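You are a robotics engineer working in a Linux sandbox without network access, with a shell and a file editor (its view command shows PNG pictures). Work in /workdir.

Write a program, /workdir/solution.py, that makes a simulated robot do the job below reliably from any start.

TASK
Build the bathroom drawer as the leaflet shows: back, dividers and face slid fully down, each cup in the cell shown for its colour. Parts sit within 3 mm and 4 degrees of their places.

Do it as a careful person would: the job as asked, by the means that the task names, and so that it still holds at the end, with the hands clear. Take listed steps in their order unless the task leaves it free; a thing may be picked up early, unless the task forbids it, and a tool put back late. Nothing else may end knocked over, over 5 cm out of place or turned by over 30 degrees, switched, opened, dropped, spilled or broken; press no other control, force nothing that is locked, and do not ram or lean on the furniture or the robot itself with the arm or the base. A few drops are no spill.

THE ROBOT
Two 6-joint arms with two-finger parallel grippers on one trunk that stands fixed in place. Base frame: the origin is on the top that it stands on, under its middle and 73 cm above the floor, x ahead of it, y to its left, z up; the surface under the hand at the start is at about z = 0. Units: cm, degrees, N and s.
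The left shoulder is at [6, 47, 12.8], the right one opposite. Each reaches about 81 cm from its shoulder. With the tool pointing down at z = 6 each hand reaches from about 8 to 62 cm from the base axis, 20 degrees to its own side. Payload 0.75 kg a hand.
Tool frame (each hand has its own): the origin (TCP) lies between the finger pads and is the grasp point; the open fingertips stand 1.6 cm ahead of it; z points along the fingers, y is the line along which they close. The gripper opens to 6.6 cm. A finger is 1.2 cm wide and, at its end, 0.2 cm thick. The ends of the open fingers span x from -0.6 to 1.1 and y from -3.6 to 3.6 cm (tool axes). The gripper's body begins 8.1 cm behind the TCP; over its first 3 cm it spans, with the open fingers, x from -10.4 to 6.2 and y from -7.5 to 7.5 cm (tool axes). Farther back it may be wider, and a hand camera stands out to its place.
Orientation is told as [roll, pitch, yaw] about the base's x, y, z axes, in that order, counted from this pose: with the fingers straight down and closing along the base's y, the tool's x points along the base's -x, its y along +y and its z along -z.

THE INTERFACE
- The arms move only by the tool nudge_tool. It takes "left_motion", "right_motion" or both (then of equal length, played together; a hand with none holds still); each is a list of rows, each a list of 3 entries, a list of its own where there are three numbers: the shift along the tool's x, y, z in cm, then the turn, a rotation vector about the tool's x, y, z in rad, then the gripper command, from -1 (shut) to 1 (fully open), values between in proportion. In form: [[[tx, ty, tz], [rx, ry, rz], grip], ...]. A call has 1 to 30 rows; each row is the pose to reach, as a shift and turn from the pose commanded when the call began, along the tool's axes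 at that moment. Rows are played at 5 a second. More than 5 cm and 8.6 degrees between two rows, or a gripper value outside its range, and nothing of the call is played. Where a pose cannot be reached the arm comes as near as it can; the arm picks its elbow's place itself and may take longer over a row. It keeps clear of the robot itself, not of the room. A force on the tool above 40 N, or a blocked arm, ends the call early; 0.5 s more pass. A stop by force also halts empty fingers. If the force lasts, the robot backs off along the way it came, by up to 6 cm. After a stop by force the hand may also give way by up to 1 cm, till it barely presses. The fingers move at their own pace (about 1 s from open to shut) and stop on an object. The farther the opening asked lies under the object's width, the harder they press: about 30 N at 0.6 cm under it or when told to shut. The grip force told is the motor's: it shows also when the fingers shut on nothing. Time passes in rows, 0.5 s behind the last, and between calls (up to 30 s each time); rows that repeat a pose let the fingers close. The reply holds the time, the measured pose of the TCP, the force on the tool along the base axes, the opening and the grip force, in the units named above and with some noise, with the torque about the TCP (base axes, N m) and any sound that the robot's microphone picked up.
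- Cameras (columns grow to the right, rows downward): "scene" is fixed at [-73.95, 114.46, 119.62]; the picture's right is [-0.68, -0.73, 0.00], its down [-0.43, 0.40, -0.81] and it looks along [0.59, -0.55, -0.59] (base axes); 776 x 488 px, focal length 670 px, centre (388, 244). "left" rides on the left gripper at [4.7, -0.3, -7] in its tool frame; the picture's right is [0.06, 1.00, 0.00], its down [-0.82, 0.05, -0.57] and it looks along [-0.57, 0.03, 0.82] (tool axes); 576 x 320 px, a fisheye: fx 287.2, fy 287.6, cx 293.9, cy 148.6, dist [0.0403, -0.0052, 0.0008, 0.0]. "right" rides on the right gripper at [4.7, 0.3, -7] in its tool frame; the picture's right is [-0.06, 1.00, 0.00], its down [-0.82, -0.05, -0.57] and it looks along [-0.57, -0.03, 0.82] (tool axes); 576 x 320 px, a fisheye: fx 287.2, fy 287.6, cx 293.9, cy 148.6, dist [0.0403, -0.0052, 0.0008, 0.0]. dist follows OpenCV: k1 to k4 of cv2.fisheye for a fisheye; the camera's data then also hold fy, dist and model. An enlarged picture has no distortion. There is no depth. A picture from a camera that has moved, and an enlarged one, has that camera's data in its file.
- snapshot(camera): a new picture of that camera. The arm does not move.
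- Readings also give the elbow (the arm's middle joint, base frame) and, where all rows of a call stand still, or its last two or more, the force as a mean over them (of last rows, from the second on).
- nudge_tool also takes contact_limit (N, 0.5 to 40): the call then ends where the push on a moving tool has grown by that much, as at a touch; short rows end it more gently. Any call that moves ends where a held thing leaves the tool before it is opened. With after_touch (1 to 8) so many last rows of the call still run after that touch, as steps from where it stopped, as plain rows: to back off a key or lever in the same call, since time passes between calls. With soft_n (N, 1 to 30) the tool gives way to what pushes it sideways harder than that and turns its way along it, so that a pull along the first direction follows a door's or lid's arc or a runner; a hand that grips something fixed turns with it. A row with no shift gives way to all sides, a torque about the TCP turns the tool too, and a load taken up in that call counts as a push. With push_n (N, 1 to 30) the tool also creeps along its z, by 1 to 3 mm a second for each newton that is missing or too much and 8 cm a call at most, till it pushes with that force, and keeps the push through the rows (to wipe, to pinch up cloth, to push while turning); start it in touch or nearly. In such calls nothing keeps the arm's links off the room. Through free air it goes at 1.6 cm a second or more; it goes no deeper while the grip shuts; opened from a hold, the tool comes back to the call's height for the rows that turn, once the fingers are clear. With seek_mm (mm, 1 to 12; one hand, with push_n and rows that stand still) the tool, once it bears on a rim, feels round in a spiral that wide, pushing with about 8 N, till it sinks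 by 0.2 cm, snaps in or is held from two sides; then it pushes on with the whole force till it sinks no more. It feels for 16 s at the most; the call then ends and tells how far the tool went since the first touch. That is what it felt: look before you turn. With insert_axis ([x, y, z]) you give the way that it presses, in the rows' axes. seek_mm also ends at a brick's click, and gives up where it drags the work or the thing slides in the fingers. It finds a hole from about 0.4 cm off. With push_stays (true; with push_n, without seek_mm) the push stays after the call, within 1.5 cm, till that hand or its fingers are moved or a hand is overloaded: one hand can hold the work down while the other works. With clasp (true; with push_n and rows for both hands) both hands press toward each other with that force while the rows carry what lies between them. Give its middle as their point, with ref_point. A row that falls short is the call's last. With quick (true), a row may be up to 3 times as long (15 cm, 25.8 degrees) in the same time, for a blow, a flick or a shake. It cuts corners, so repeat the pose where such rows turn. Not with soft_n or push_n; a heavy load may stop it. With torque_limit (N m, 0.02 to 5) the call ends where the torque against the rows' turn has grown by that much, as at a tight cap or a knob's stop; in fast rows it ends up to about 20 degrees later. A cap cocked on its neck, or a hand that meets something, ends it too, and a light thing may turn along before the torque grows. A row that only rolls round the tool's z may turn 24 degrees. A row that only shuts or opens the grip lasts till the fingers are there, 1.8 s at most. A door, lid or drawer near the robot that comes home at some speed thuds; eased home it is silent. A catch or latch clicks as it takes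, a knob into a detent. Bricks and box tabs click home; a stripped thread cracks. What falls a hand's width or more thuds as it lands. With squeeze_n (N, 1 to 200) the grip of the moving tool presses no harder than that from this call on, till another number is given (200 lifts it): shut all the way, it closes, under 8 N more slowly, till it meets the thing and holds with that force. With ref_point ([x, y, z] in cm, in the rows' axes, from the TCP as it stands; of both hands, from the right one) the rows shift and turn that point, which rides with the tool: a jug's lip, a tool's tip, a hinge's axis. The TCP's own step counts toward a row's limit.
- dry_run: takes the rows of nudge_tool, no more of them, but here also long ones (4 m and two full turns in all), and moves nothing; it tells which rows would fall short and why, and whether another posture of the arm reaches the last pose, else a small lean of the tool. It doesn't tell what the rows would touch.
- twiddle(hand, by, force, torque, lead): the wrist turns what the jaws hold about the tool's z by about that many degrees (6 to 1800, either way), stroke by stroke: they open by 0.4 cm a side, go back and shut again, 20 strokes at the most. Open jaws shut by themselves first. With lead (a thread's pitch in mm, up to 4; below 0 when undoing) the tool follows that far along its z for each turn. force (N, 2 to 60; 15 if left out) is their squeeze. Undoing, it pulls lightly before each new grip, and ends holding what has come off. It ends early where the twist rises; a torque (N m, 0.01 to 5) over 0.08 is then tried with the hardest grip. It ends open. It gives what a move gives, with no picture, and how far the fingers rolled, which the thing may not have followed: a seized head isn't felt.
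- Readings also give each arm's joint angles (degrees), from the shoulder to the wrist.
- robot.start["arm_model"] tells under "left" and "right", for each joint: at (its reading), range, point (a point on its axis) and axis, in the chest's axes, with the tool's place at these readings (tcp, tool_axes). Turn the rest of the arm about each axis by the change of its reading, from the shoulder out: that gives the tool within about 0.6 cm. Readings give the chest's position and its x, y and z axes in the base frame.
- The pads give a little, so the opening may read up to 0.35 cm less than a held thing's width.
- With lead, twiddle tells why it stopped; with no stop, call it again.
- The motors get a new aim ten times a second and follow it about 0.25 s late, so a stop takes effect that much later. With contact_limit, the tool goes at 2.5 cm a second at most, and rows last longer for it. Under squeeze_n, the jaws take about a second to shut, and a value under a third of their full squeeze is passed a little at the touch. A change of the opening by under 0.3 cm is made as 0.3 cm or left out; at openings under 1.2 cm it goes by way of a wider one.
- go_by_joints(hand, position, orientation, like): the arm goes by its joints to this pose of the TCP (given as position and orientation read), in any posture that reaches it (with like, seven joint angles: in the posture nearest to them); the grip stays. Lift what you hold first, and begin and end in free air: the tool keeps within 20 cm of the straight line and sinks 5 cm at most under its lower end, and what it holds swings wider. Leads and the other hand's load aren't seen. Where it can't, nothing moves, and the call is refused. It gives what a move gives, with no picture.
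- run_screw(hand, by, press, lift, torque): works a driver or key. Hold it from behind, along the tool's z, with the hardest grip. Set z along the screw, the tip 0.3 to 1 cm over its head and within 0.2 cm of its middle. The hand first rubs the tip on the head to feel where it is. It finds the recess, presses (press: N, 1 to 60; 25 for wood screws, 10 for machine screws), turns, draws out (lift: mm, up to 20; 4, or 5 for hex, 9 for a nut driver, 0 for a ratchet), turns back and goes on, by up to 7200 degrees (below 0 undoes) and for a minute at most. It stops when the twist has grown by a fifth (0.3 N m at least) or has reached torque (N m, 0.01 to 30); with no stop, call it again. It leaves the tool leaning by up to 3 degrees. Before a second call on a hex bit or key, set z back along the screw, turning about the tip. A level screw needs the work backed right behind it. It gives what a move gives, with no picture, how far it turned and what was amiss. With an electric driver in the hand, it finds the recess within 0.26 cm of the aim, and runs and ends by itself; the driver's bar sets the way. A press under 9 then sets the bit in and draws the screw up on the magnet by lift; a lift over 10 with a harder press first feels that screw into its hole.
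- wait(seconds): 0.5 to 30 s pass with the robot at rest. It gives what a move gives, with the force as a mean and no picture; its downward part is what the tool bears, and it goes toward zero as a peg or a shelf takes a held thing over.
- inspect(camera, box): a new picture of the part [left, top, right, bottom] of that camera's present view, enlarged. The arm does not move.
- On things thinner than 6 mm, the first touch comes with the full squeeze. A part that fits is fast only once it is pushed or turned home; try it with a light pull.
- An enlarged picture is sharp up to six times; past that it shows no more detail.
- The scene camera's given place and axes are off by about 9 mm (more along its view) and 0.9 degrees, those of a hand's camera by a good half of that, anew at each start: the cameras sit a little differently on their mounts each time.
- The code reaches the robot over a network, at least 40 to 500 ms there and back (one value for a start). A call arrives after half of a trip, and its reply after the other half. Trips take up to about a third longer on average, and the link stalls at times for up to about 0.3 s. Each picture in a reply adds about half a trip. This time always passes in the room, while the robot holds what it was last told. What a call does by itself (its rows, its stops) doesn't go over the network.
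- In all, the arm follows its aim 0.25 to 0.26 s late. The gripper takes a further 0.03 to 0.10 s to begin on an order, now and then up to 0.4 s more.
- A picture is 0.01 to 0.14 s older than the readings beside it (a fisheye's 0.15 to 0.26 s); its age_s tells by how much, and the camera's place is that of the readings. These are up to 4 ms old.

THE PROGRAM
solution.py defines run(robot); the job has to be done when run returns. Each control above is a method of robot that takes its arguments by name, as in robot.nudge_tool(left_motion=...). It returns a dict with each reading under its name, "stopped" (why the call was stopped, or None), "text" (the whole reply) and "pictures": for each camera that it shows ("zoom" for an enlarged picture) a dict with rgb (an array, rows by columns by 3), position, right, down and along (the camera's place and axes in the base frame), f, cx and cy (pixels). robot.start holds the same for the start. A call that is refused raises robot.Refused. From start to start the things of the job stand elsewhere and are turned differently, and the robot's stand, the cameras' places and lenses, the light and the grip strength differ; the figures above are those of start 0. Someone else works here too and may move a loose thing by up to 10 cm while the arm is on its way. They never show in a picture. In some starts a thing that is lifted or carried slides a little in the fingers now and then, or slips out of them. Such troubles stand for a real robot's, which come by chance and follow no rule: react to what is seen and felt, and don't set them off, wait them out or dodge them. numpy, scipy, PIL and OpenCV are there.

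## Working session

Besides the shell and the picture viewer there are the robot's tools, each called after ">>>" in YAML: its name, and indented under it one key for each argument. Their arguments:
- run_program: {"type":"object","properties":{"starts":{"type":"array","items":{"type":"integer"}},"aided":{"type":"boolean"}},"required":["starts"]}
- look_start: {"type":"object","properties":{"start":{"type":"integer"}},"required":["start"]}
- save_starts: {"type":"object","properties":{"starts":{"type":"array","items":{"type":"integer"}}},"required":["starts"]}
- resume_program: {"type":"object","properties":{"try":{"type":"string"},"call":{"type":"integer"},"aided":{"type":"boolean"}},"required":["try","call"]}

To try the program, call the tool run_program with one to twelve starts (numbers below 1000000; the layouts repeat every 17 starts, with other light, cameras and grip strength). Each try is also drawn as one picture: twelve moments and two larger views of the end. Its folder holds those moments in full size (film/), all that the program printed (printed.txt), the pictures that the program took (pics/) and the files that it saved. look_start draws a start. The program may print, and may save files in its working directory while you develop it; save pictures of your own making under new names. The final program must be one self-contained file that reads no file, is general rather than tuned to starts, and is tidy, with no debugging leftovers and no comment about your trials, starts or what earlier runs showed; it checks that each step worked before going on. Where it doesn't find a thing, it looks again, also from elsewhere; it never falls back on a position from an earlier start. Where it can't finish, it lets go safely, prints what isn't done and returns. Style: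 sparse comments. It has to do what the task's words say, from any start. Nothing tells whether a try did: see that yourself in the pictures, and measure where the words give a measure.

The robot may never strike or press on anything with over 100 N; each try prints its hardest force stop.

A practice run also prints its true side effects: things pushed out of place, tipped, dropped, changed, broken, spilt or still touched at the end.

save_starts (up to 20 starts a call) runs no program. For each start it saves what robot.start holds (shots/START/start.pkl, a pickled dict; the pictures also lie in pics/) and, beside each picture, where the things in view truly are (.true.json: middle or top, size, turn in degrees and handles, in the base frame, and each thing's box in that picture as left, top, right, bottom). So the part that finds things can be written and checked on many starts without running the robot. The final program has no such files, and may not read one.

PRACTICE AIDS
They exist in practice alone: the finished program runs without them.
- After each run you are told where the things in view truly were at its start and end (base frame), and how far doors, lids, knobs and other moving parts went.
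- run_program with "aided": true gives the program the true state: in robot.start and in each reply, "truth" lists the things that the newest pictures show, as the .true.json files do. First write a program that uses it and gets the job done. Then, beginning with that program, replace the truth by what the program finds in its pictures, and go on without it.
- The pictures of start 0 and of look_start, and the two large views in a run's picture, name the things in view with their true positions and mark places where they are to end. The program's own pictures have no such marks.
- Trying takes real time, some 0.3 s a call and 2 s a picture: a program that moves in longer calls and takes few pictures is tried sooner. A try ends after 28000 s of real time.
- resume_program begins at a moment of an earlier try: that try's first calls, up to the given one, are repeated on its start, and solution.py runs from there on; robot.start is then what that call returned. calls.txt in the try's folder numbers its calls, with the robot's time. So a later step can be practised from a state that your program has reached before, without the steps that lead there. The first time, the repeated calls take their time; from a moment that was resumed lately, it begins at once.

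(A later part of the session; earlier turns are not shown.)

```bash
cd /workdir && cat src/c_parts.py src/d_arm.py src/e_plan.py
```

```text
# ---------------------------------------------------------------- the kit, measured in cm

BOARD_TOP = 1.2
FLOOR, RIM, PITCH = 0.6, 7.0, 6.05
LONG_ROWS, BACK_ROW, MIDDLE_ROW = (6.95, 13.0), 19.2, 9.975


def mirrored(items, signs=(-1, 1, 1)):
    return list(items) + [np.array(item) * signs for item in items]


def make_shell():
    """Origin: bottom middle of the outer front; y runs to the back."""
    wide, deep, inner, slot, front = 13.0, 20.7, 11.8, 12.3, 1.2
    cuts = [0] + [y + s * w for y, w in zip(LONG_ROWS + (BACK_ROW,), (0.33, 0.33, 0.48)) for s in (-1, 1)] + [deep]
    boxes = [((slot, 0, 0), (wide, deep, RIM - 0.2)), ((slot + 0.2, 0, 0), (wide, deep, RIM)),
             ((7.95, -0.6, 0), (9.05, 0, 4.6))]
    edges = [((wide, 0, RIM), (wide, deep, RIM)), ((wide, 0, 0), (wide, deep, 0)),
             ((wide, 0, 0), (wide, 0, RIM)), ((wide, deep, 0), (wide, deep, RIM)),
             ((inner, front, FLOOR), (inner, front, RIM)), ((inner, deep, FLOOR), (inner, deep, RIM)),
             ((inner, 0, RIM), (wide, 0, RIM)), ((inner, deep, RIM), (wide, deep, RIM)),
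             ((7.7, -0.6, 0), (7.7, -0.6, 4.5)), ((9.3, -0.6, 0), (9.3, -0.6, 4.5)), ((7.7, -0.6, 0), (9.3, -0.6, 0))]
    for k, (a, b) in enumerate(zip(cuts[::2], cuts[1::2])):
        top_a, top_b = a + 0.2 * (k > 0), b - 0.2 * (k < 3)
        boxes += [((inner, a, 0), (slot + 0.1, b, RIM - 0.2)), ((inner, top_a, 0), (slot, top_b, RIM))]
        if k < 3:
            edges += [((inner, max(top_a, front), RIM), (inner, top_b, RIM)), ((slot, top_a, RIM), (slot, top_b, RIM)),
                      ((inner, b, FLOOR), (inner, b, RIM - 0.2)), ((inner, max(a, front), FLOOR), (inner, b, FLOOR))]
        if k > 0:
            edges.append(((inner, a, FLOOR), (inner, a, RIM - 0.2)))
    across = [(inner, 0, RIM), (inner, front, RIM), (wide, 0, 0), (wide, deep, 0), (inner, deep, FLOOR),
              (inner, front, FLOOR)]
    middle = [((-wide, 0, 0), (wide, deep, FLOOR)), ((-inner, 0, 0), (inner, front, RIM))]
    walls = [((inner, 0, 0), (wide, deep, RIM)), ((7.7, -0.6, 0), (9.3, 0, 5.3))]
    return Body(mirrored(boxes) + middle, mirrored(edges) + [((-x, y, z), (x, y, z)) for x, y, z in across],
                solid=mirrored(walls) + middle)


def make_divider(half, slots, slotted_top):
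    """Origin: middle of the bottom edge."""
    t, height = 0.3, 4.5
    xs = [-half] + [c + s * 0.34 for c in slots for s in (-1, 1)] + [half]
    plain, slotted = (0, height) if slotted_top else (height, 0)
    root, mouth = (slotted + (plain - slotted) * d / height for d in (2.3, 0.2))
    boxes = [((-half, -t, plain), (half, t, root))]
    edges = [((-half, t, plain), (half, t, plain)), ((-half, t, 0), (-half, t, height)), ((half, t, 0), (half, t, height))]
    for a, b in zip(xs[::2], xs[1::2]):
        boxes.append(((a, -t, 0), (b, t, height)))
        edges.append(((a + 0.2 * (a > -half), t, slotted), (b - 0.2 * (b < half), t, slotted)))
    for a, b in zip(xs[1:-1:2], xs[2:-1:2]):
        edges += [((a, t, mouth), (a, t, root)), ((b, t, mouth), (b, t, root)), ((a, t, root), (b, t, root))]
    ends = [((x, -t, z), (x, t, z)) for x in (-half, half) for z in (0, height)]
    return Body(boxes, mirrored(edges, (1, -1, 1)) + ends, solid=[((-half, -t, 0), (half, t, height))])


def make_face():
    """Origin: middle of the bottom edge of the side that meets the shell."""
    panel, bar = ((-14, -1.6, 0), (14, 0, 9.5)), ((-5.5, -4.1, 4.9), (5.5, -3.3, 5.7))
    slot = [((7.96, 0, 0.6), (7.96, 0, 5.5)), ((9.04, 0, 0.6), (9.04, 0, 5.5)), ((7.96, 0, 5.5), (9.04, 0, 5.5))]
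    return Body([panel, bar] + mirrored([((4.4, -3.4, 4.95), (5.1, -1.6, 5.65))]),
                box_edges(*panel) + box_edges(*bar) + mirrored(slot))


def rounded_edge(a, b, radius, first, last, facets):
    """Outline edges of a quarter round that runs from a to b between two faces with these normals."""
    normals = [unit(np.multiply(first, math.cos(t)) + np.multiply(last, math.sin(t)))
               for t in np.linspace(0, math.pi / 2, 2 * facets + 1)]
    return [np.array([a + radius * n, b + radius * n, before, after])
            for before, n, after in zip(normals[::2], normals[1::2], normals[2::2])]


def make_cup():
    """Origin: middle of the bottom."""
    lip, out = ((2.47, -2.09, 6.13), (2.47, 2.09, 6.13)), np.array([1, 0, -0.033])
    outline = rounded_edge(*lip, 0.17, out, EZ, 2) + rounded_edge(*lip, 0.17, -out, EZ, 2)
    outline += rounded_edge((2.06, -1.83, 0.37), (2.06, 1.83, 0.37), 0.37, out, -EZ, 2)
    outline += rounded_edge((1.89, 1.89, 0.4), (2.08, 2.08, 6), 0.55, out, rz(90) @ out, 3)
    wall = [np.array(((x - 0.1, 0.15 - x, z0), (x, x - 0.15, z1)))
            for z0, z1, x in ((0.2, 2, 2.3), (2, 4, 2.39), (4, 6.15, 2.48))]
    turns = [rz(90 * k).T for k in range(4)]
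    return Body([((-2.2, -2.2, 0.1), (2.2, 2.2, 0.4))] + [box @ turn for turn in turns for box in wall], [], 0.4,
                [edge @ turn for turn in turns for edge in outline], [((-2.58, -2.58, 0), (2.58, 2.58, 6.2))])


def make_leaflet():
    """Origin: middle of the foot; x to the reader's right, y up the sheet."""
    def frame(x0, y0, x1, y1):
        c = [(x0, y0, 0), (x1, y0, 0), (x1, y1, 0), (x0, y1, 0)]
        return list(zip(c, c[1:] + c[:1]))
    lines = [((x, 0.7, 0), (x, 27.2, 0)) for x in (-10.2, -0.15, 9.85)] + [((-20, 13.95, 0), (20, 13.95, 0))]
    drawing = frame(10.65, 3.72, 19.2, 10.52) + [((13.15, 2.5, 0), (16.7, 2.5, 0)), ((10.3, 3.2, 0), (19.5, 3.2, 0))]
    return Body([((-21, 0, -0.6), (21, 30, -0.1))], frame(-21, 0, 21, 30) + lines + drawing * 3, 1.0,
                solid=[((-21, 0, -6), (21, 30, 0))])


def make_fingers(width):
    """The fingertips' outline as the hand's own camera sees it, in the tool frame."""
    y = width / 2 - 0.01
    edges = [((0.83, y, 1.61), (-0.15, y, 1.61)), ((0.83, y + 0.22, 1.61), (1.43, y + 1.53, -1.39)),
             ((-0.15, y, 1.61), (-1.97, y + 0.51, -3.39))]
    return Body([((0, 0, -30), (0.1, 0.1, -29))], mirrored(edges, (1, -1, 1)), 0.3)


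SHELL, FACE, CUP, LEAFLET = make_shell(), make_face(), make_cup(), make_leaflet()
LONG = make_divider(12.25, (-PITCH, 0, PITCH), True)
SHORT = make_divider(8.7, (-PITCH / 2, PITCH / 2), False)
BACK = Body([((-12.25, -0.45, 0), (12.25, 0.45, 6.4))], box_edges((-12.25, -0.45, 0), (12.25, 0.45, 6.4)))

# Where each plate's rack stands on the board.
RACKS = [("back", BACK, (0, -28.83)), ("long divider", LONG, (0, -20.03)), ("long divider", LONG, (0, -24.33)),
         ("short divider", SHORT, (2, 19.03)), ("short divider", SHORT, (2, 23.03)),
         ("short divider", SHORT, (2, 27.03)), ("face", FACE, (0, -33.3))]


def make_board():
    slab, blocks = ((-15, -39, 0), (15, 39, BOARD_TOP)), []
    for _, body, (x, y) in RACKS:
        (_, near, _), (half, far, _) = body.boxes[0]
        for end in (x - half + 1.4, x + half - 1.4):
            for a, b in ((far + 0.09, far + 0.86), (near - 0.86, near - 0.09)):
                blocks.append(((end - 0.9, y + a, BOARD_TOP), (end + 0.9, y + b, BOARD_TOP + 1.6)))
    edges = [e for box in [slab] + blocks for e in box_edges(*box) if min(e[0][2], e[1][2]) == box[1][2]]
    return Body([slab] + blocks, edges, 0.7)


BOARD = make_board()


def cell_middle(column, row):
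    return np.array([(column - 1.5) * PITCH, MIDDLE_ROW + (row - 1) * PITCH, FLOOR])


# ---------------------------------------------------------------- the arms

class Trouble(Exception):
    """A step could not be done as planned."""


class NoWay(Trouble):
    """A move could not be planned, so nothing has moved."""


class Linkage:
    """An arm as it truly is: the given chain plus errors in joints, base, lengths and camera mount."""

    SPREAD = np.array([1.2, 0.8, 0.8, 3.5, 2.5, 4.5] + [0.5] * 3 + [0.4] * 2 + [0.07] * 2 + [0.55] * 3 + [0.5] * 3)

    def __init__(self, given, given_mount, errors=np.zeros(19)):
        self.given, self.given_mount, self.errors = given, given_mount, errors
        self.chain = copy.copy(given)
        self.chain.upper += errors[11]
        self.chain.fore += errors[12]
        self.chain.limits = np.column_stack([given.limits[:, 0] + np.maximum(errors[:6], 0),
                                             given.limits[:, 1] + np.minimum(errors[:6], 0)])
        self.chain.limits[4, 0] = 8
        self.base = pose(given.shoulder + errors[6:9], rot(rad([*errors[9:11], 0]))) @ pose(-given.shoulder)
        self.unbase = inv(self.base)
        self.mount = pose(given_mount[:3, 3] + errors[13:16], rot(rad(errors[16:])) @ given_mount[:3, :3])

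    def links(self, q):
        elbow, wrist, T = self.chain.links(q + self.errors[:6])
        return apply(self.base, elbow), apply(self.base, wrist), self.base @ T

    def fk(self, q):
        return self.base @ self.chain.fk(q + self.errors[:6])

    def ik(self, T, margin=3.0):
        q = self.chain.ik(self.unbase @ T, margin=margin)
        return None if q is None else q - self.errors[:6]


class Arm:
    """Moves one arm along joint paths, leading its soft, sticky joints by their sag and play."""

    SAG = np.array([0, 0.35, 0.35, 1.7, 0.9, 0])
    PLAY = np.array([0.3, 0.42, 0.28, 0.15, 0.2, 0.36])
    PLAY_BY_LOAD = np.array([0, 0.1, 0.1, 0, 0, 0])

    def __init__(self, robot, side):
        self.robot, self.side, self.other = robot, side, None
        self.given = Chain(robot.start["arm_model"][side], robot.start["chest position"])
        self.note(robot.start)
        self.lens = {k: v for k, v in robot.start["pictures"][side].items() if k != "rgb"}
        self.linkage = Linkage(self.given, inv(self.read) @ camera_pose(self.lens))
        self.opening = self.width
        self.held = self.in_hand = self.grip = None
        self.bias = np.zeros(6)
        self.guess_aim()

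    def note(self, reply):
        side = self.side
        self.read = tool_pose(reply[side + "_position"], reply[side + "_orientation"])
        self.q = self.joints_at(self.read, np.delete(reply[side + "_joint angles"], 2))
        self.width = reply[side + "_grip_width"]
        self.force = np.array(reply[side + "_contact_force"])

    def joints_at(self, T, near):
        q = self.given.ik(T, near, margin=-1)
        return q if q is not None and np.abs(q - near).max() < 5 else np.array(near, float)

    def call(self, control, **arguments):
        reply = getattr(self.robot, control)(**arguments)
        for arm in (self, self.other):
            arm.note(reply)
            if arm.held:
                arm.held.T = arm.tool @ arm.in_hand
        return reply

    @property
    def tool(self):
        return self.linkage.fk(self.q)

    def slack(self, q):
        """How far gravity drags each joint from its aim, and the half width of its play."""
        def energy(angles):
            elbow, wrist, T = self.given.links(angles)
            return (0.9 * elbow[2] + 1.6 * wrist[2] + 9 * T[2, 2]) / 30
        here, load = energy(q), np.zeros(6)
        for j in range(1, 5):
            load[j] = (here - energy(q + 0.1 * np.eye(6)[j])) / rad(0.1)
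        return self.SAG * load, self.PLAY + self.PLAY_BY_LOAD * np.abs(load)

    def guess_aim(self):
        self.lean = np.zeros(6)
        self.aim, self.anchored = self.q - self.slack(self.q)[0], False

    def anchor(self):
        """Makes the commanded pose known again; only in free air."""
        T = self.given.fk(self.aim)
        try:
            self.call("go_by_joints", hand=self.side, position=T[:3, 3].tolist(),
                      orientation=tool_angles(T).tolist(), like=np.insert(self.aim, 2, 0).tolist())
            self.anchored = True
        except self.robot.Refused:
            pass

    def play(self, aims, **options):
        """Sends joint aims as rows."""
        poses, kept = [self.given.fk(self.aim)], [self.aim]
        for aim in aims:
            start, (far, turn) = kept[-1], gap(poses[-1], self.given.fk(aim))
            n = max(1, math.ceil(max(far / 4.7, turn / 8)))
            kept += [start + (aim - start) * (k + 1) / n for k in range(n)]
            poses += [self.given.fk(a) for a in kept[-n:]]
        grip = float(np.clip(self.opening / 3.3 - 1, -1, 1))
        for first in range(0, len(poses) - 1, 30):
            steps = inv(poses[first]) @ np.array(poses[first + 1:first + 31])
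            rows = [[D[:3, 3].tolist(), rotvec(D[:3, :3]).tolist(), grip] for D in steps]
            stopped = self.call("nudge_tool", **{self.side + "_motion": rows}, **options)["stopped"]
            self.aim = kept[first + len(rows)]
            if stopped or np.abs(self.aim - self.q).max() > 7:
                self.guess_aim()
                raise Trouble(f"the {self.side} arm was stopped: {stopped or 'it fell short'}")

    def follow(self, path, touching=False, **options):
        aims, q, lean, start = [], self.q, self.lean, self.q
        sag, play = self.slack(q)
        moved = np.zeros(6, bool)
        for target in path:
            moving = np.abs(target - q) > 0.035
            moved |= moving
            lean, q = np.where(moving, np.sign(target - q), lean), np.where(moving, target, q)
            sag, play = self.slack(q)
            aims.append(np.where(moved, q - sag + self.bias + lean * play, self.aim))
        self.play(aims, **options)
        if not touching:
            lead = self.aim - self.q + sag
            slid = moved & (np.abs(self.q - start) > 0.06)
            self.bias += 0.3 * (np.where(slid, lead - lean * play, np.clip(self.bias, lead - play, lead + play)) - self.bias)
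            self.lean = lean

    def shiver(self, path, amounts, **options):
        """Follows a path with every joint's aim swinging across its play, which frees the joints to yield."""
        aims = []
        for k, (q, amount) in enumerate(zip(path, amounts)):
            sag, play = self.slack(q)
            swing = 1 - 2 * ((k + np.array([0, 1, 3, 2, 1, 2])) // 2 % 2)
            aims.append(q - sag + self.bias + amount * play * swing)
        self.lean = np.zeros(6)
        self.play(aims, **options)

    def joint_path(self, poses):
        path = [self.linkage.ik(T, 0.2) for T in poses]
        if any(q is None for q in path) or np.abs(np.diff([self.q] + path, axis=0)).max() > 25:
            raise NoWay(f"the {self.side} arm cannot make a straight move")
        return path

    def line(self, T, step):
        start = self.tool
        far, angle = gap(start, T)
        n = max(1, math.ceil(max(far, angle / 3) / step))
        return self.joint_path([blend(start, T, (k + 1) / n) for k in range(n)])

    def move(self, T, step=0.8, **options):
        path = self.line(T, step)
        self.follow(path + path[-1:], **options)

    def ease(self, path):
        """Follows a path through a close fit."""
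        self.shiver(path + path[-1:] * 4, [1.2] * len(path) + [0.9, 0.7, 0.5, 0])

    def settle(self, T, within, tries):
        """Comes to rest at a pose in free air, in the middle of each joint's play."""
        q, = self.joint_path([T])
        for _ in range(tries):
            self.shiver([q] * 15, [*np.linspace(1.45, 0.45, 14), 0])
            error = q - self.q
            self.bias = self.bias + 0.85 * error - 0.6 * np.clip(error, -0.2, 0.2)
            print("    settle", delta(T, self.tool), self.bias)  #D
            far, angle = gap(self.tool, T)
            if far < within and angle < 3 * within:
                break

    def travel(self, corners, pace=1.0):
        path, q = [], self.q
        for corner in corners:
            far, angle = gap(self.given.fk(q), self.given.fk(corner))
            rows = max(far / 3.6, angle / 6.0, np.abs(corner - q).max() / 6.5) / pace
            n = math.ceil(rows) + 2
            speed = np.minimum(1, np.minimum(np.arange(n) + 0.7, np.arange(n, 0, -1) - 0.5) / 2)
            path += [q + (corner - q) * t for t in np.cumsum(speed) / speed.sum()]
            q = corner
        self.follow(path)

    def set_grip(self, opening, squeeze=200):
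        rows = 2 + int(abs(opening - self.width) / 1.5)
        self.opening = opening
        self.play([self.aim] * rows, squeeze_n=squeeze)

    def to_fisheye(self, C):
        radial = np.hypot(C[:, 0], C[:, 1]) + 1e-9
        theta = np.arctan2(radial, C[:, 2])
        bent = theta * np.polyval([*self.lens["dist"][::-1], 1], theta ** 2)
        return self.lens["f"] * C[:, :2] * (bent / radial)[:, None] + [self.lens["cx"], self.lens["cy"]]

    def finger_mask(self, view):
        mask = np.zeros(view.blocked.shape, np.uint8)
        for sign in (-1, 1):
            corners = [(x, sign * (self.width / 2 + y), 1.65 - d) for d in (0, 5.2, 7.4)
                       for x in (-0.15 - 0.365 * d, 0.85 + 0.21 * d) for y in (0.07 * d, 0.24 + 0.46 * d)]
            uv = view.pixels(apply(inv(self.linkage.mount), corners))
            cv2.fillConvexPoly(mask, cv2.convexHull(np.clip(uv, -9000, 9000).astype(np.int32)), 1)
        return cv2.dilate(mask, np.ones((11, 11))) > 0

    def blank_view(self):
        """An empty stand-in for a picture, to judge a viewpoint by."""
        view = View(dict(self.lens, rgb=np.zeros((400, 400, 3)), f=300, cx=200, cy=300))
        view.blocked, view.others = self.finger_mask(view), arm_things(self.other)
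        return view

    def picture(self, points=None):
        """An enlarged picture round the given world points, or a wide one."""
        self.call("wait", seconds=0.5)
        uv, least = np.array([[-0.8, -0.4], [0.8, -0.3]]), 0.2
        if points is not None:
            C = apply(inv(self.tool @ self.linkage.mount), points)
            uv = np.clip(C[:, :2] / np.maximum(C[:, 2:], 1), [-1, -1.1], [1, 0.6])
            least = np.clip(9 / C[:, 2].mean(), 0.2, 0.8)
        middle = np.maximum((uv.min(0) + uv.max(0)) / 2, [-1, -0.42])
        half = max(np.abs(uv - middle).max() + 0.06, least)
        strip = self.to_fisheye(np.array([[middle[0] + s * half, middle[1], 1] for s in (-1, 0, 1)]))
        box = np.clip([strip.min(0) - [0, 12], strip.max(0) + [0, 12]], 0, [576, 320]).astype(int).ravel().tolist()
        view = View(self.robot.inspect(camera=self.side, box=box)["pictures"]["zoom"])
        view.arm, view.q = self, self.joints_at(view.read @ inv(self.linkage.given_mount), self.q)
        view.T = self.linkage.fk(view.q) @ self.linkage.mount
        view.blocked, view.others = self.finger_mask(view), arm_things(self.other)
        return view


def pose_error(A, B):
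    return np.concatenate([A[:3, 3] - B[:3, 3], rotvec(A[:3, :3] @ B[:3, :3].T)])


def whitener(covariance, shift, turn):
    return np.linalg.cholesky(inv(covariance + np.diag([shift ** 2] * 3 + [rad(turn) ** 2] * 3))).T


def calibrate(arms, views, mounts):
    """Fits both arms to the camera poses found from the kit; returns the shift that brings the kit's frame to theirs."""
    def parts(x):
        links = {arm: Linkage(arm.given, arm.linkage.given_mount, e) for arm, e in zip(arms, x[3:].reshape(2, -1))}
        return links, pose([x[0], x[1], 0], rz(x[2]))

    def residuals(x):
        links, frame = parts(x)
        r = [v.weight @ pose_error(links[v.arm].fk(v.q) @ links[v.arm].mount, frame @ v.T) for v in views]
        r += [weight @ pose_error(links[arm].mount, mount) for arm, (mount, weight) in mounts.items()]
        return np.concatenate(r)

    spread = np.concatenate([[9, 9, 15], Linkage.SPREAD, Linkage.SPREAD])
    x = np.concatenate([np.zeros(3)] + [arm.linkage.errors for arm in arms])
    trust = 1.0
    for k in range(6):
        r = residuals(x)
        if k < 2:
            J = np.column_stack([(residuals(x + d) - r) / 1e-3 for d in 1e-3 * np.eye(len(x))])
        else:
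            trust = np.repeat(1 / (1 + (r.reshape(-1, 6) ** 2).mean(1) / 4), 6)
        H = (J.T * trust) @ J + np.diag(spread ** -2)
        x = x - np.linalg.solve(H, J.T @ (trust * r) + x / spread ** 2)
    links, frame = parts(x)
    for arm in arms:
        arm.linkage = links[arm]
    return frame, np.sqrt((residuals(x).reshape(-1, 6) ** 2).mean(1))


# ---------------------------------------------------------------- keeping clear

HAND_BOXES = [((-2.8, -7.6, -11), (2.8, 7.6, -7.8)), ((-3.5, -3, -20), (3.5, 3, -8)),
              ((-10.8, -2.6, -14.2), (-3, 2.6, -9.2)), ((2, -1.6, -11), (6.1, 1.6, -6.6))]


def lump(boxes, T=np.eye(4)):
    return Thing(Body(boxes, [((0, 0, 0), (0, 0, 0.1))]), T)


def balls_in(box, radius):
    """Balls (x, y, z, radius) that nearly fill a box."""
    low, high = np.array(box, float)
    radius = min(radius, 0.62 * (high - low).min())
    axes = [np.linspace(a + 0.75 * radius, b - 0.75 * radius, 1 + math.ceil((b - a - 1.5 * radius) / max(1.5 * radius, 0.9)))
            if b - a > 1.7 * radius else [(a + b) / 2] for a, b in zip(low, high)]
    return [(*p, radius) for p in itertools.product(*axes)]


def finger_span(depth):
    """A finger's x range and thickness at this distance from its tip."""
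    return -0.2 - 0.365 * depth, 0.85 + 0.21 * depth, min(0.24 + 0.44 * depth, 2.7)


PALM = [b for box, radius in zip(HAND_BOXES, (2, 3.6, 2, 1.4)) for b in balls_in(box, radius)]
PALM_BALLS = len(PALM)


@functools.lru_cache(maxsize=64)
def hand_balls(width):
    balls = list(PALM)
    for depth in (0.1, 0.5, 1.0, 1.6, 2.3, 3.1, 4.1, 5.3, 6.8, 8.3):
        low, high, thick = finger_span(min(depth, 7.2))
        radius = thick / 2
        for x in np.linspace(low + 0.7 * radius, high - 0.7 * radius, 3):
            balls += [(x, sign * (width / 2 + radius), 1.62 - depth, radius) for sign in (-1, 1)]
    return np.array(balls)


@functools.lru_cache(maxsize=64)
def hand_body(width):
    boxes = list(HAND_BOXES)
    for near, far in ((0, 1.2), (1.2, 2.8), (2.8, 5), (5, 9.4)):
        low, high, thick = finger_span(min(far, 7.2))
        boxes += mirrored([((low, width / 2, 1.7 - near), (high, width / 2 + thick, 1.6 - far))], (1, -1, 1))
    return lump(boxes).body


@functools.lru_cache(maxsize=None)
def body_balls(body):
    return np.array([b for box in body.solid for b in balls_in(box, 1.0)])


def moved_balls(T, balls):
    return np.column_stack([apply(T, balls[:, :3]), balls[:, 3]])


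def bar(a, b, radius):
    along = b - a
    R = axes_zy(along, np.cross(EZ, along) + 1e-6 * EY)
    return lump([((-radius, -radius, -0.7 * radius), (radius, radius, np.linalg.norm(along) + 0.7 * radius))], pose(a, R))


def arm_things(arm, q=None, width=None):
    elbow, wrist, T = arm.linkage.links(arm.q if q is None else q)
    hand = Thing(hand_body(round(arm.width if width is None else width, 1)), T)
    return [hand, bar(elbow, wrist, 4.5), bar(arm.given.shoulder, elbow, 4)]


def stands(arms):
    """The top that the robot stands on, its post and its arms' feet."""
    boxes = [((-60, -120, -10), (120, 120, 0)), ((-6, -6, 0), (5.5, 6, 14)), ((-25, -5, 0), (3, 5, 90))]
    for arm in arms:
        x, y, _ = arm.given.shoulder
        boxes += [((x - a, y - b, 0), (x + a, y + b, z)) for a, b, z in
                  ((10.3, 4.5, 1.2), (4.5, 10.3, 1.2), (8, 8, 1.2), (6.6, 3.5, 16), (3.5, 6.6, 16), (5.3, 5.3, 16))]
        boxes.append(((x - 22, y - 6, 0), (x, y + 6, 8)))
    return lump(boxes)


class Room:
    """Distances from balls to the solid boxes of some things."""

    def __init__(self, things):
        self.axes = np.concatenate([np.tile(t.T[:3, :3].T, (len(t.body.solid), 1)) for t in things])
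        middles = np.concatenate([apply(t.T, t.body.solid.mean(1)) for t in things])
        self.offset = (self.axes * np.repeat(middles, 3, axis=0)).sum(1)[:, None].astype(np.float32)
        self.half = np.concatenate([np.diff(t.body.solid, axis=1).ravel() / 2 for t in things])[:, None].astype(np.float32)
        self.axes = self.axes.astype(np.float32)

    def distances(self, balls):
        balls = balls.astype(np.float32)
        d = np.maximum(np.abs(self.axes @ balls[:, :3].T - self.offset) - self.half, 0)
        d *= d
        return np.sqrt((d[0::3] + d[1::3] + d[2::3]).min(0)) - balls[:, 3]

    def clearance(self, balls):
        return float(self.distances(balls).min())


def arm_balls(arm, q, hand):
    elbow, wrist, T = arm.linkage.links(q)
    links = np.column_stack([elbow + np.outer(np.linspace(0, 1, 7), wrist - elbow), np.full(7, 5.0)])
    return np.vstack([moved_balls(T, hand), links])


def carried_balls(arm):
    hand = hand_balls(round(arm.width, 1))
    return np.vstack([hand, moved_balls(arm.in_hand, body_balls(arm.held.body))]) if arm.held else hand


def find_way(arm, goal, room, margin):
    """Corners of a short joint path to the goal that keeps the margin, or None."""
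    hand, levers = carried_balls(arm), rad(np.array([55, 55, 42, 24, 24, 15]))

    def clear(q):
        return room.clearance(arm_balls(arm, q, hand))

    def length(a, b):
        return float(np.linalg.norm((a - b) * levers))

    def passable(i, j):
        a, b, total, s = nodes[i], nodes[j], length(nodes[i], nodes[j]), 0
        while s < total:
            room_here = clear(a + (b - a) * s / total)
            need = min(margin, free[i] + 0.15 * s - 0.1, free[j] + 0.15 * (total - s) - 0.1)
            if room_here < need:
                return False
            s += max(0.8, room_here - need)
        return True

    nodes = [arm.q, goal]
    free = [clear(q) for q in nodes]
    if passable(0, 1):
        return [goal]
    rng, ends, known = np.random.default_rng(2), [arm.linkage.fk(q) for q in nodes], {(0, 1): False}
    for spread in (0, 12, 30):
        extra = [arm.linkage.ik(shifted(T, up * EZ + back * unit(arm.given.shoulder - T[:3, 3])))
                 for T in ends for up in (3, 7, 13, 20) for back in (0, 7)] if not spread else []
        for t in rng.random(50):
            q = nodes[0] + (goal - nodes[0]) * t + rng.normal(size=6) * spread
            q[1:3] -= rng.random(2) * (30, 15)
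            extra.append(q if arm.linkage.chain.room(q) > 8 else None)
        for q in extra:
            if q is not None and clear(q) > margin:
                nodes.append(q), free.append(margin + 1)
        heap, done = [(0, 0, 0, (0,))], set()
        while heap:
            _, cost, i, route = heapq.heappop(heap)
            if i in done:
                continue
            if i:
                if route[-2:] not in known:
                    known[route[-2:]] = passable(*route[-2:])
                if not known[route[-2:]]:
                    continue
            if i == 1:
                return [nodes[k] for k in route[1:]]
            done.add(i)
            for j in set(range(len(nodes))) - done if len(route) < 5 else {1}:
                step = cost + length(nodes[i], nodes[j]) + 6
                heapq.heappush(heap, (step + length(nodes[j], goal), step, j, route + (j,)))
    return None
```

```bash
cd /workdir && cat src/f_scene.py src/g_grasp.py
```

```text
# ---------------------------------------------------------------- looking round

def level(T, z):
    return pose([T[0, 3], T[1, 3], z], rz(yaw_of(T)))


def sliding(owners, pivot, shift, turn):
    return Free(owners, pivot, [shift, shift, 1e-3], [1e-3, 1e-3, turn])


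class Scene:
    """What is known of the work top, and the moves that take the cameras round it."""

    def __init__(self, robot):
        self.left, self.right = self.arms = Arm(robot, "left"), Arm(robot, "right")
        self.left.other, self.right.other = self.right, self.left
        self.stands = stands(self.arms)
        self.rng = np.random.default_rng(0)
        self.unseen = [lump([((8, -70, 0), (70, 70, 13)), ((47, -70, 0), (70, 70, 29))])]
        self.things, self.missing, self.views, self.eyes = [], [], [], []
        self.board = self.shell = None

    def obstacles(self, arm, without=()):
        things = [t for t in self.things if t is not arm.held and t not in without]
        return [self.stands] + self.unseen + things + arm_things(arm.other)

    def go(self, arm, q, margin=2.5, pace=1.0):
        if not arm.anchored:
            arm.anchor()
        way = None if q is None else find_way(arm, q, Room(self.obstacles(arm)), margin)
        if way is None:
            raise NoWay(f"no free way for the {arm.side} arm")
        arm.travel(way, pace)

    def park(self, arm):
        side = np.sign(arm.given.shoulder[1])
        q = arm.linkage.ik(pose([20, 38 * side, 30], rz(-35 * side) @ DOWN))
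        if np.abs(q - arm.q).max() > 4:
            self.go(arm, q, 3)

    def viewpoints(self, arm, target, distance, steep, count=200, margin=3.0, also=()):
        """Free arm postures whose camera has the target in the clear part of its view."""
        room, hand = Room(self.obstacles(arm) + list(also)), carried_balls(arm)
        found = []
        for _ in range(20 * count):
            around, roll = self.rng.uniform(0, 360, 2)
            toward = -(rz(around) @ ry(-self.rng.uniform(*steep)))[:, 0]
            R = axes_zy(toward, rz(roll) @ EX + 0.01 * EZ) @ rx(-self.rng.uniform(15, 22))
            camera = pose(target - toward * self.rng.uniform(*distance), R)
            q = arm.linkage.ik(camera @ inv(arm.linkage.mount), 7)
            if q is not None and abs(q[3]) < 120 and room.clearance(arm_balls(arm, q, hand)) > margin:
                found.append((q, camera))
                if len(found) == count:
                    break
        return found

    def wide_look(self, arm, target, first=False):
        """A wide picture from a posture unlike the earlier ones, so that it also tells about the arm."""
        options = self.viewpoints(arm, target, (38, 44) if first else (27, 36), (65, 90) if first else (48, 88), 40, 4.5)
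        if not options:
            return None
        earlier = [v.q for v in self.views if v.arm is arm]
        if first:
            q = max(options, key=lambda o: abs(o[1][1, 0]) - np.abs(o[0] - arm.q).max() / 300)[0]
        else:
            def novelty(option):
                apart = np.abs(np.array(earlier + [arm.q]) - option[0]) / [25, 30, 30, 45, 30, 90]
                return np.minimum(apart, 1).sum(1).min() - np.abs(option[0] - arm.q).max() / 150
            q = max(options, key=novelty)[0]
        self.go(arm, q, 4)
        return arm.picture()

    def find_mount(self, arm, view):
        """Where the camera sits on the hand, from the fingertips that it sees."""
        placed = view.T, view.others
        view.T, view.blocked, view.others = arm.linkage.given_mount, np.zeros_like(view.blocked), []
        pairs, free = [(view, Thing(make_fingers(arm.width), np.eye(4)))], Free(view, view.T[:3, 3], 0.55, 0.5)
        fit = search(pairs, free, blur=6, count=5000)
        found = view.T, whitener(refine(pairs, [free], (), (3, 2.5)), 0.03, 0.05)
        (view.T, view.others), view.maps = placed, {}
        if fit < 0.6:
            return False
        self.mounts[arm] = found
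        return True

    def find_board(self, view):
        board = Thing(BOARD, pose([31, 0, 0]), "board")
        kit = [board] + [Thing(body, board.T @ pose([x, y, BOARD_TOP]), name) for name, body, (x, y) in RACKS]
        tries = []
        for y in (-8, -4, 0, 4, 8):
            free = Free(kit, view.T[:3, 3], [1.2, 2, 1], [2, 2.5, 4])
            start = [t.T for t in kit], free.pivot, free.moved
            for thing in kit:
                thing.T = shifted(thing.T, y * EY)
            tries.append((search([(view, t) for t in kit], free, kit, 8, 8000, 3), board.T))
            restore(free, start)
        fit, found = max(tries, key=lambda t: t[0])
        if fit < 0.36:
            return False
        move = level(found, 0) @ inv(board.T)
        for thing in kit:
            thing.T = move @ thing.T
        view.T = board.T @ inv(found) @ view.T
        self.board, self.things = board, kit
        return True

    def register(self, view, doubt):
        """Finds the camera's true pose from the kit's edges."""
        free = Free(view, view.arm.tool[:3, 3], 0.3 + 0.4 * doubt, 0.6 + 2.2 * doubt)
        view.fit = search([(view, t) for t in self.things], free, self.things, 8, int(2500 + 7000 * doubt ** 2))
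        view.maps = {}
        return view.fit > 0.36

    def adjust(self):
        """Refits cameras and things together, then the arms to the cameras."""
        loose = [t for t in self.things if t.body in (SHELL, FACE) and fit_of(self.views, t, self.things) > 0.45]
        pairs = [(v, t) for v in self.views for t in self.things if t.body not in (FACE, CUP, LEAFLET) or t in loose]
        frees = [Free(v, v.T[:3, 3], 1, 2) for v in self.views] + [sliding(t, t.middle, 0.5, 2) for t in loose]
        covariance = refine(pairs, frees, self.things, (4, 2.5, 2.5))
        for k, view in enumerate(self.views):
            view.weight = whitener(3 * covariance[6 * k:6 * k + 6, 6 * k:6 * k + 6], 0.03, 0.07)
        self.calibrate()

    def calibrate(self):
        frame, misfit = calibrate(self.arms, self.views, self.mounts)
        for owner in self.things + self.views:
            owner.T = frame @ owner.T
        return misfit

    def ground(self, points):
        inside = (np.abs(apply(inv(self.board.T), points)[..., :2]) < BOARD.high[:2]).all(-1)
        return np.where(inside, BOARD_TOP, 0.0)

    def candidates(self, views, body, rests, spots, count, apart, variants=3, blur=6):
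        """The likeliest poses of a body, a few unlike ones for each of the best spots."""
        spots = spots + np.outer(self.ground(spots), EZ)
        scores, found = sweep(views, body, rests, spots, blur), []
        turns = np.array([[gap(a, b)[1] for b in rests] for a in rests])
        for _ in range(count):
            near = np.linalg.norm(spots - spots[scores.max(0).argmax()], axis=1) < apart
            local = scores * near
            for _ in range(variants):
                k, n = np.unravel_index(local.argmax(), local.shape)
                found.append(shifted(rests[k], spots[n]))
                local[turns[k] < 50] = 0
                if not local.any():
                    break
            scores[:, near] = 0
        return found

    def facing(self, views, point, count):
        """The pictures that show a point best."""
        def merit(view):
            uv = view.project(point + 4 * np.vstack([np.eye(3), -np.eye(3)]))
            return view.shows(uv).mean() - np.linalg.norm(view.T[:3, 3] - point) / 150
        return sorted((v for v in views if v.shows(v.project(point))), key=merit)[::-1][:count]

    def shell_guesses(self, views, middle, turns, known):
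        x, y, _ = middle
        for view in views:
            explain(view, known)
        rests, spots = [resting(SHELL, rz(a)) for a in turns], grid((x - 14.5, x + 14.5), (y - 18, y + 18), 1.0)
        guesses = self.candidates(views, SHELL, rests, spots, 3, 2, 3, 7)
        for view in views:
            explain(view, [])
        return [level(T, BOARD_TOP) for T in guesses]

    def find_shell(self, views):
        known = [t for t in self.things if t.body is not SHELL]
        views, found = self.facing(views, self.board.middle, 5) or views, []
        for T in self.shell_guesses(views, self.board.middle, range(0, 360, 5), known):
            shell = Thing(SHELL, T)
            found.append((search([(v, shell) for v in views], sliding(shell, shell.middle, 0.7, 2.5), known, 4, 600), shell.T))
        fit, T = max(found, key=lambda f: f[0])
        if fit < 0.42:
            return False
        if self.shell is None:
            self.shell = Thing(SHELL, T, "shell")
            self.things.append(self.shell)
        self.shell.T = T
        return True

    def survey(self):
        self.mounts = {}
        for arm in self.arms:
            self.park(arm)
        spots = {self.left: [(0, 8), (-8, 24), (4, 30), (0, 2), (-12, 36), (-10, 12), (2, 16)],
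                 self.right: [(0, -8), (0, -28), (-4, -36), (0, -2), (4, -30), (-8, -14), (2, -16)]}
        for arm in self.right, self.left:
            taken = 0
            for x, y in spots[arm] * 2:
                target = apply(self.board.T if self.board else pose([31, 0, 0]), [x, y, 3])
                view = self.wide_look(arm, target, taken == 0)
                if view is None:
                    continue
                if arm not in self.mounts and self.find_mount(arm, view):
                    self.calibrate()
                    view.T = arm.linkage.fk(view.q) @ arm.linkage.mount
                view.blocked = arm.finger_mask(view)
                doubt = 0.2 if self.board is None else (1.5, 1.2, 1, 0.7, 0.5)[min(taken, 4)]
                if (self.board or self.find_board(view)) and self.register(view, doubt):
                    self.views.append(view)
                    taken += 1
                    if self.shell is None:
                        self.find_shell(self.views[-3:])
                    self.adjust()
                if taken == len(spots[arm]):
                    break
            if taken < 4 or arm not in self.mounts:
                raise Trouble(f"the {arm.side} camera does not show the kit")
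            self.park(arm)
        if not self.find_shell(self.views):
            raise Trouble("the drawer shell was not found")
        for view in self.views:
            view.T = view.arm.linkage.fk(view.q) @ view.arm.linkage.mount
        self.adjust()


# ---------------------------------------------------------------- choosing grips

class Grip:
    """The tool's pose in a body's frame; `inserts` tells whether the part can be put in with it."""

    def __init__(self, point, approach, across, width, cost, inserts=False, give=0.0):
        self.T = pose(point, axes_zy(approach, across))
        self.width, self.cost, self.inserts, self.give = width, cost, inserts, give
        self.opening = round(min(6.6, width + 1.5 + 0.04 * abs(give)), 1)


WEIGHT = {LONG: 0.4, SHORT: 0.3, BACK: 0.85, FACE: 2.8, CUP: 0.3}


def plate_grips(body):
    (_, near, _), (half, far, height) = body.solid[0]
    thick, y, heavy = far - near, (near + far) / 2, WEIGHT[body]
    depth = 0.45 if body is FACE else 0.9
    offsets = {LONG: (1.6, 3, 4.4, 7.8, 10), SHORT: (0, 1.3, 4.7, 6.5)}.get(body, (0, 2, 4, 6.3, 10.8))
    offsets = sorted({s * x for x in offsets for s in (-1, 1)})
    grips = []
    for side in (-1, 1):
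        for x, tilt in itertools.product(offsets, (0, 12, -12, 24, -24, 36, -36, 50, -50, 65, -65)):
            cost = (0.08 + 0.12 * heavy) * abs(x) + 0.3 * (tilt / 20) ** 2
            grips.append(Grip((x, y, height - depth), ry(tilt) @ -EZ, side * EY, thick, cost, True))
            grips.append(Grip((x, y, 0.9), ry(tilt) @ EZ, side * EY, thick, cost + 0.5))
        for end, z, tilt in itertools.product((-1, 1), (0.3, 0.7), (0, 30, -30)):
            grips.append(Grip((end * (half - 1), y, z * height), ry(tilt) @ EX * -end, side * EY, thick, 1.5 + 1.6 * heavy))
        if height < 6.5:
            for x, face, tilt in itertools.product(offsets, (-1, 1), (0, 20, -20)):
                approach = rz(tilt) @ EY * face
                point = np.array([x, y + face * (thick / 2 - 0.08 - 0.55 * abs(approach[0])), height / 2]) - 1.62 * approach
                grips.append(Grip(point, approach, side * EZ, height, 3 + 0.2 * abs(x) + abs(tilt) / 15))
    return grips


def cup_grips():
    grips = []
    for quarter, side in itertools.product(range(4), (-1, 1)):
        turn = rz(90 * quarter)
        for tilt, z in itertools.product((0, 12, 24, 36, 48), (4.75, 5.3)):
            if tilt or quarter < 2:
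                approach = turn @ ry(tilt) @ -EZ
                grips.append(Grip(np.array([0, 0, z]) - 1.2 * approach, approach, turn @ EY * side, 5.15,
                                  0.3 * (tilt / 20) ** 2 + 0.7 * (z - 4.75), True))
        for tilt, z in itertools.product((45, 60, 75, 90, 110, 135, 160, 180), (1.8, 3.3, 4.6)):
            approach = turn @ ry(tilt) @ -EZ
            grips.append(Grip(np.array([0, 0, z]) - 0.6 * approach, approach, turn @ EY * side, 4.85 + z / 18, 1 + tilt / 200))
    return grips


@functools.lru_cache(maxsize=None)
def grips_of(body):
    """All grips in which the open hand is clear of the body itself."""
    room = Room([Thing(body, np.eye(4))])
    grips = cup_grips() if body is CUP else plate_grips(body)
    for grip in grips:
        balls = moved_balls(grip.T, hand_balls(grip.opening))
        grip.clear = room.clearance(balls[:PALM_BALLS]) > 0.7 and room.clearance(balls[PALM_BALLS:]) > 0.02
    return sorted((g for g in grips if g.clear), key=lambda g: g.cost)


def strain(arm, q):
    """How much a posture is to be shunned: a stretched elbow, joints near their ends, a straight wrist."""
    bend = q[2] - arm.given.crank
    spare = arm.linkage.chain.room(q)
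    return (max(0, 45 - bend) / 22) ** 2 + max(0, 14 - spare) / 12 + 3 * max(0, 4 - spare) + max(0, 28 - q[4]) / 15


def reach_cost(arm, poses, opening, room, margin):
    """Cost of passing the hand through these poses, or infinity."""
    qs, tightest = [], 9
    for T in poses:
        q = arm.linkage.ik(T, 1.5)
        if q is None or (qs and np.abs(q - qs[-1]).max() > 50):
            return math.inf
        qs.append(q)
    for q in qs:
        balls = arm_balls(arm, q, hand_balls(opening))
        tightest = min(tightest, room.clearance(balls))
        if tightest < margin:
            return math.inf
    return max(strain(arm, q) for q in qs) + max(0, 1 - tightest) + 20 * max(0, margin + 0.15 - tightest)


def backed(T, distance):
    return T @ pose([0, 0, -distance])


@functools.lru_cache(maxsize=None)
def hands_on(body):
    return np.array([np.vstack([moved_balls(backed(g.T, d), hand_balls(g.opening)) for d in (0, 3)]) for g in grips_of(body)])


@functools.lru_cache(maxsize=4000)
def hands_apart(body, grip):
    """Clearance between a hand on the body and a second one in each grip, also while either comes or goes."""
    room, hands = Room([Thing(hand_body(grip.opening), backed(grip.T, d)) for d in (0, 3)]), hands_on(body)
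    return dict(zip(grips_of(body), room.distances(hands.reshape(-1, 4)).reshape(len(hands), -1).min(1)))


def twist_on(grip, body, R):
    """Torque of the body's weight on a grip, weighted by how badly fingers bear it."""
    torque = grip.T[:3, :3].T @ np.cross(body.middle - grip.T[:3, 3], R.T @ -EZ) * WEIGHT[body]
    return float(np.linalg.norm(torque * [0.3, 1, 0.5]))


MEETING_TURNS = [rz(a) @ ry(b) @ rx(c) for a in range(0, 360, 20) for b in (0, 20, -20, 45, -45, 80, -80)
                 for c in (0, 30, -30, 60, -60, 90, -90, 135, -135, 180)]


def meeting(body, giver, given, taker, taken, room):
    """A pose in the air where both hands can hold the body, with its cost."""
    span = unit(taker.given.shoulder - giver.given.shoulder)
    between, options = (given.T[:3, 3] + taken.T[:3, 3]) / 2, []
    for R in MEETING_TURNS:
        a, b = R @ given.T[:3, 2], R @ taken.T[:3, 2]
        if a @ span > -0.25 and b @ span < 0.25 and max(a[2], b[2]) < 0.35:
            options.append((0.15 * (twist_on(given, body, R) + twist_on(taken, body, R)) + 0.5 * (b - a) @ span, R))
    best = math.inf, None
    for cost, R in sorted(options, key=lambda o: o[0])[:40]:
        for x, y, z in itertools.product((27, 21, 33), (0, 6, -6), (17, 22, 28)):
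            T = pose(np.array([x, y, z]) - R @ between, R)
            qs = [arm.linkage.ik(backed(T @ grip.T, d), 8) for arm, grip in ((giver, given), (taker, taken)) for d in (0, 7)]
            if any(q is None for q in qs) or max(np.abs(qs[0] - qs[1]).max(), np.abs(qs[2] - qs[3]).max()) > 40:
                continue
            total = cost + strain(giver, qs[0]) + strain(taker, qs[2]) + 0.05 * z
            if total >= best[0]:
                continue
            first, second = arm_balls(giver, qs[0], hand_balls(given.opening)), arm_balls(taker, qs[2], hand_balls(taken.opening))
            if (room.clearance(np.vstack([first, second, moved_balls(T, body_balls(body))])) > 3
                    and Room(arm_things(giver, qs[0])[1:]).clearance(second) > 3
                    and Room(arm_things(taker, qs[2])[1:]).clearance(first) > 3):
                best = total, T
    return best


class Goal:
    """A place in the shell for a part, in each of the turns that come to the same.

    Gates are the spans of height over the seat in which the part may catch on something."""

    def __init__(self, name, body, point, turns, gates, colour=None):
        self.name, self.body, self.gates, self.colour = name, body, gates, colour
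        self.poses, self.key = [pose(point, rz(a)) for a in turns], tuple(point)
        self.hover = np.array([0, -1.0 * (body is FACE), RIM - point[2] + 2.5])


def release_height(body, grip, T, room):
    """How far over its seat a part has to be let go for the fingers to stay clear."""
    for height in np.arange(0, 2.2, 0.3) if body is CUP else (0,):
        if room.clearance(moved_balls(shifted(T, height * EZ) @ grip.T, hand_balls(parting(grip)))) > 0.22:
            return height
    return None


def parting(grip):
    return round(min(6.6, grip.width + 0.8), 1)


def placing(arm, grip, goal, shell, room):
    """Cost, seat (in the shell's frame) and release height of the best way to put the part in with this grip."""
    best = math.inf, None, None
    for seat in goal.poses if grip.inserts else ():
        T = shell.T @ seat
        if arm.linkage.ik(T @ grip.T) is None:
            continue
        height = release_height(goal.body, grip, T, room)
        if height is not None:
            low = shifted(T, height * EZ) @ grip.T
            poses = [backed(low, 4), low, shifted(T, 4 * EZ) @ grip.T, shell.T @ shifted(seat, goal.hover) @ grip.T]
            cost = reach_cost(arm, poses, parting(grip), room, 0.1) + 0.4 * height + grip.cost
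            best = min(best, (cost, seat, height), key=lambda b: b[0])
    return best


def picking(arm, grip, thing, room):
    T = thing.T @ grip.T
    margin = -0.1 if grip.cost >= 3 else 0.15
    return reach_cost(arm, [backed(T, 6), backed(T, 3), T, shifted(T, 4 * EZ)], grip.opening, room, margin) + grip.cost


def setting_down(arm, grip, T, room):
    low = shifted(T, 0.15 * EZ) @ grip.T
    return reach_cost(arm, [backed(low, 4), low, shifted(low, 4 * EZ)], grip.opening, room, 0.3) + grip.cost


HANDOVER, RELAY, HAND_GAP = 4.0, 2.5, 1.2


def best_chain(body, firsts, lasts, room, bound=math.inf):
    """The cheapest way from a first hold to a last one through one or two handovers.

    Holds are (cost, arm, grip); returns the cost and a list of (arm, grip, meeting pose)."""
    firsts, lasts = sorted(firsts, key=lambda h: h[0]), sorted(lasts, key=lambda h: h[0])[:70]
    chains = []
    for last_cost, arm, last in lasts:
        apart = hands_apart(body, last) if len(firsts) > 1 else {g: hands_apart(body, g)[last] for _, _, g in firsts}
        fitting = [(cost + HANDOVER + max(0, 3 - apart[grip]) + last_cost, [(giver, grip), (arm, last)])
                   for cost, giver, grip in firsts if giver is not arm and apart[grip] > HAND_GAP]
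        chains += sorted(fitting, key=lambda c: c[0])[:6]
    for (cost, giver, grip), (last_cost, arm, last) in itertools.product(firsts[:8], lasts[:20]):
        if giver is arm:
            before, after = hands_apart(body, grip), hands_apart(body, last)
            middles = [g for g in grips_of(body) if min(before[g], after[g]) > HAND_GAP + 0.5][:3]
            chains += [(cost + g.cost + 2 * HANDOVER + last_cost, [(arm, grip), (arm.other, g), (arm, last)]) for g in middles]

    @functools.lru_cache(maxsize=None)
    def passing(giver, given, taken):
        return meeting(body, giver, given, giver.other, taken, room)

    best = bound, None
    for tried, (cost, holds) in enumerate(sorted(chains, key=lambda c: c[0])):
        if cost >= best[0] or tried >= (15 if best[1] else 80):
            break
        steps = [holds[0] + (None,)]
        for (giver, given), (taker, taken) in zip(holds, holds[1:]):
            extra, T = passing(giver, given, taken)
            cost += extra
            steps.append((taker, taken, T))
            if T is None:
                break
        best = min(best, (cost, steps), key=lambda b: b[0])
    return best
```

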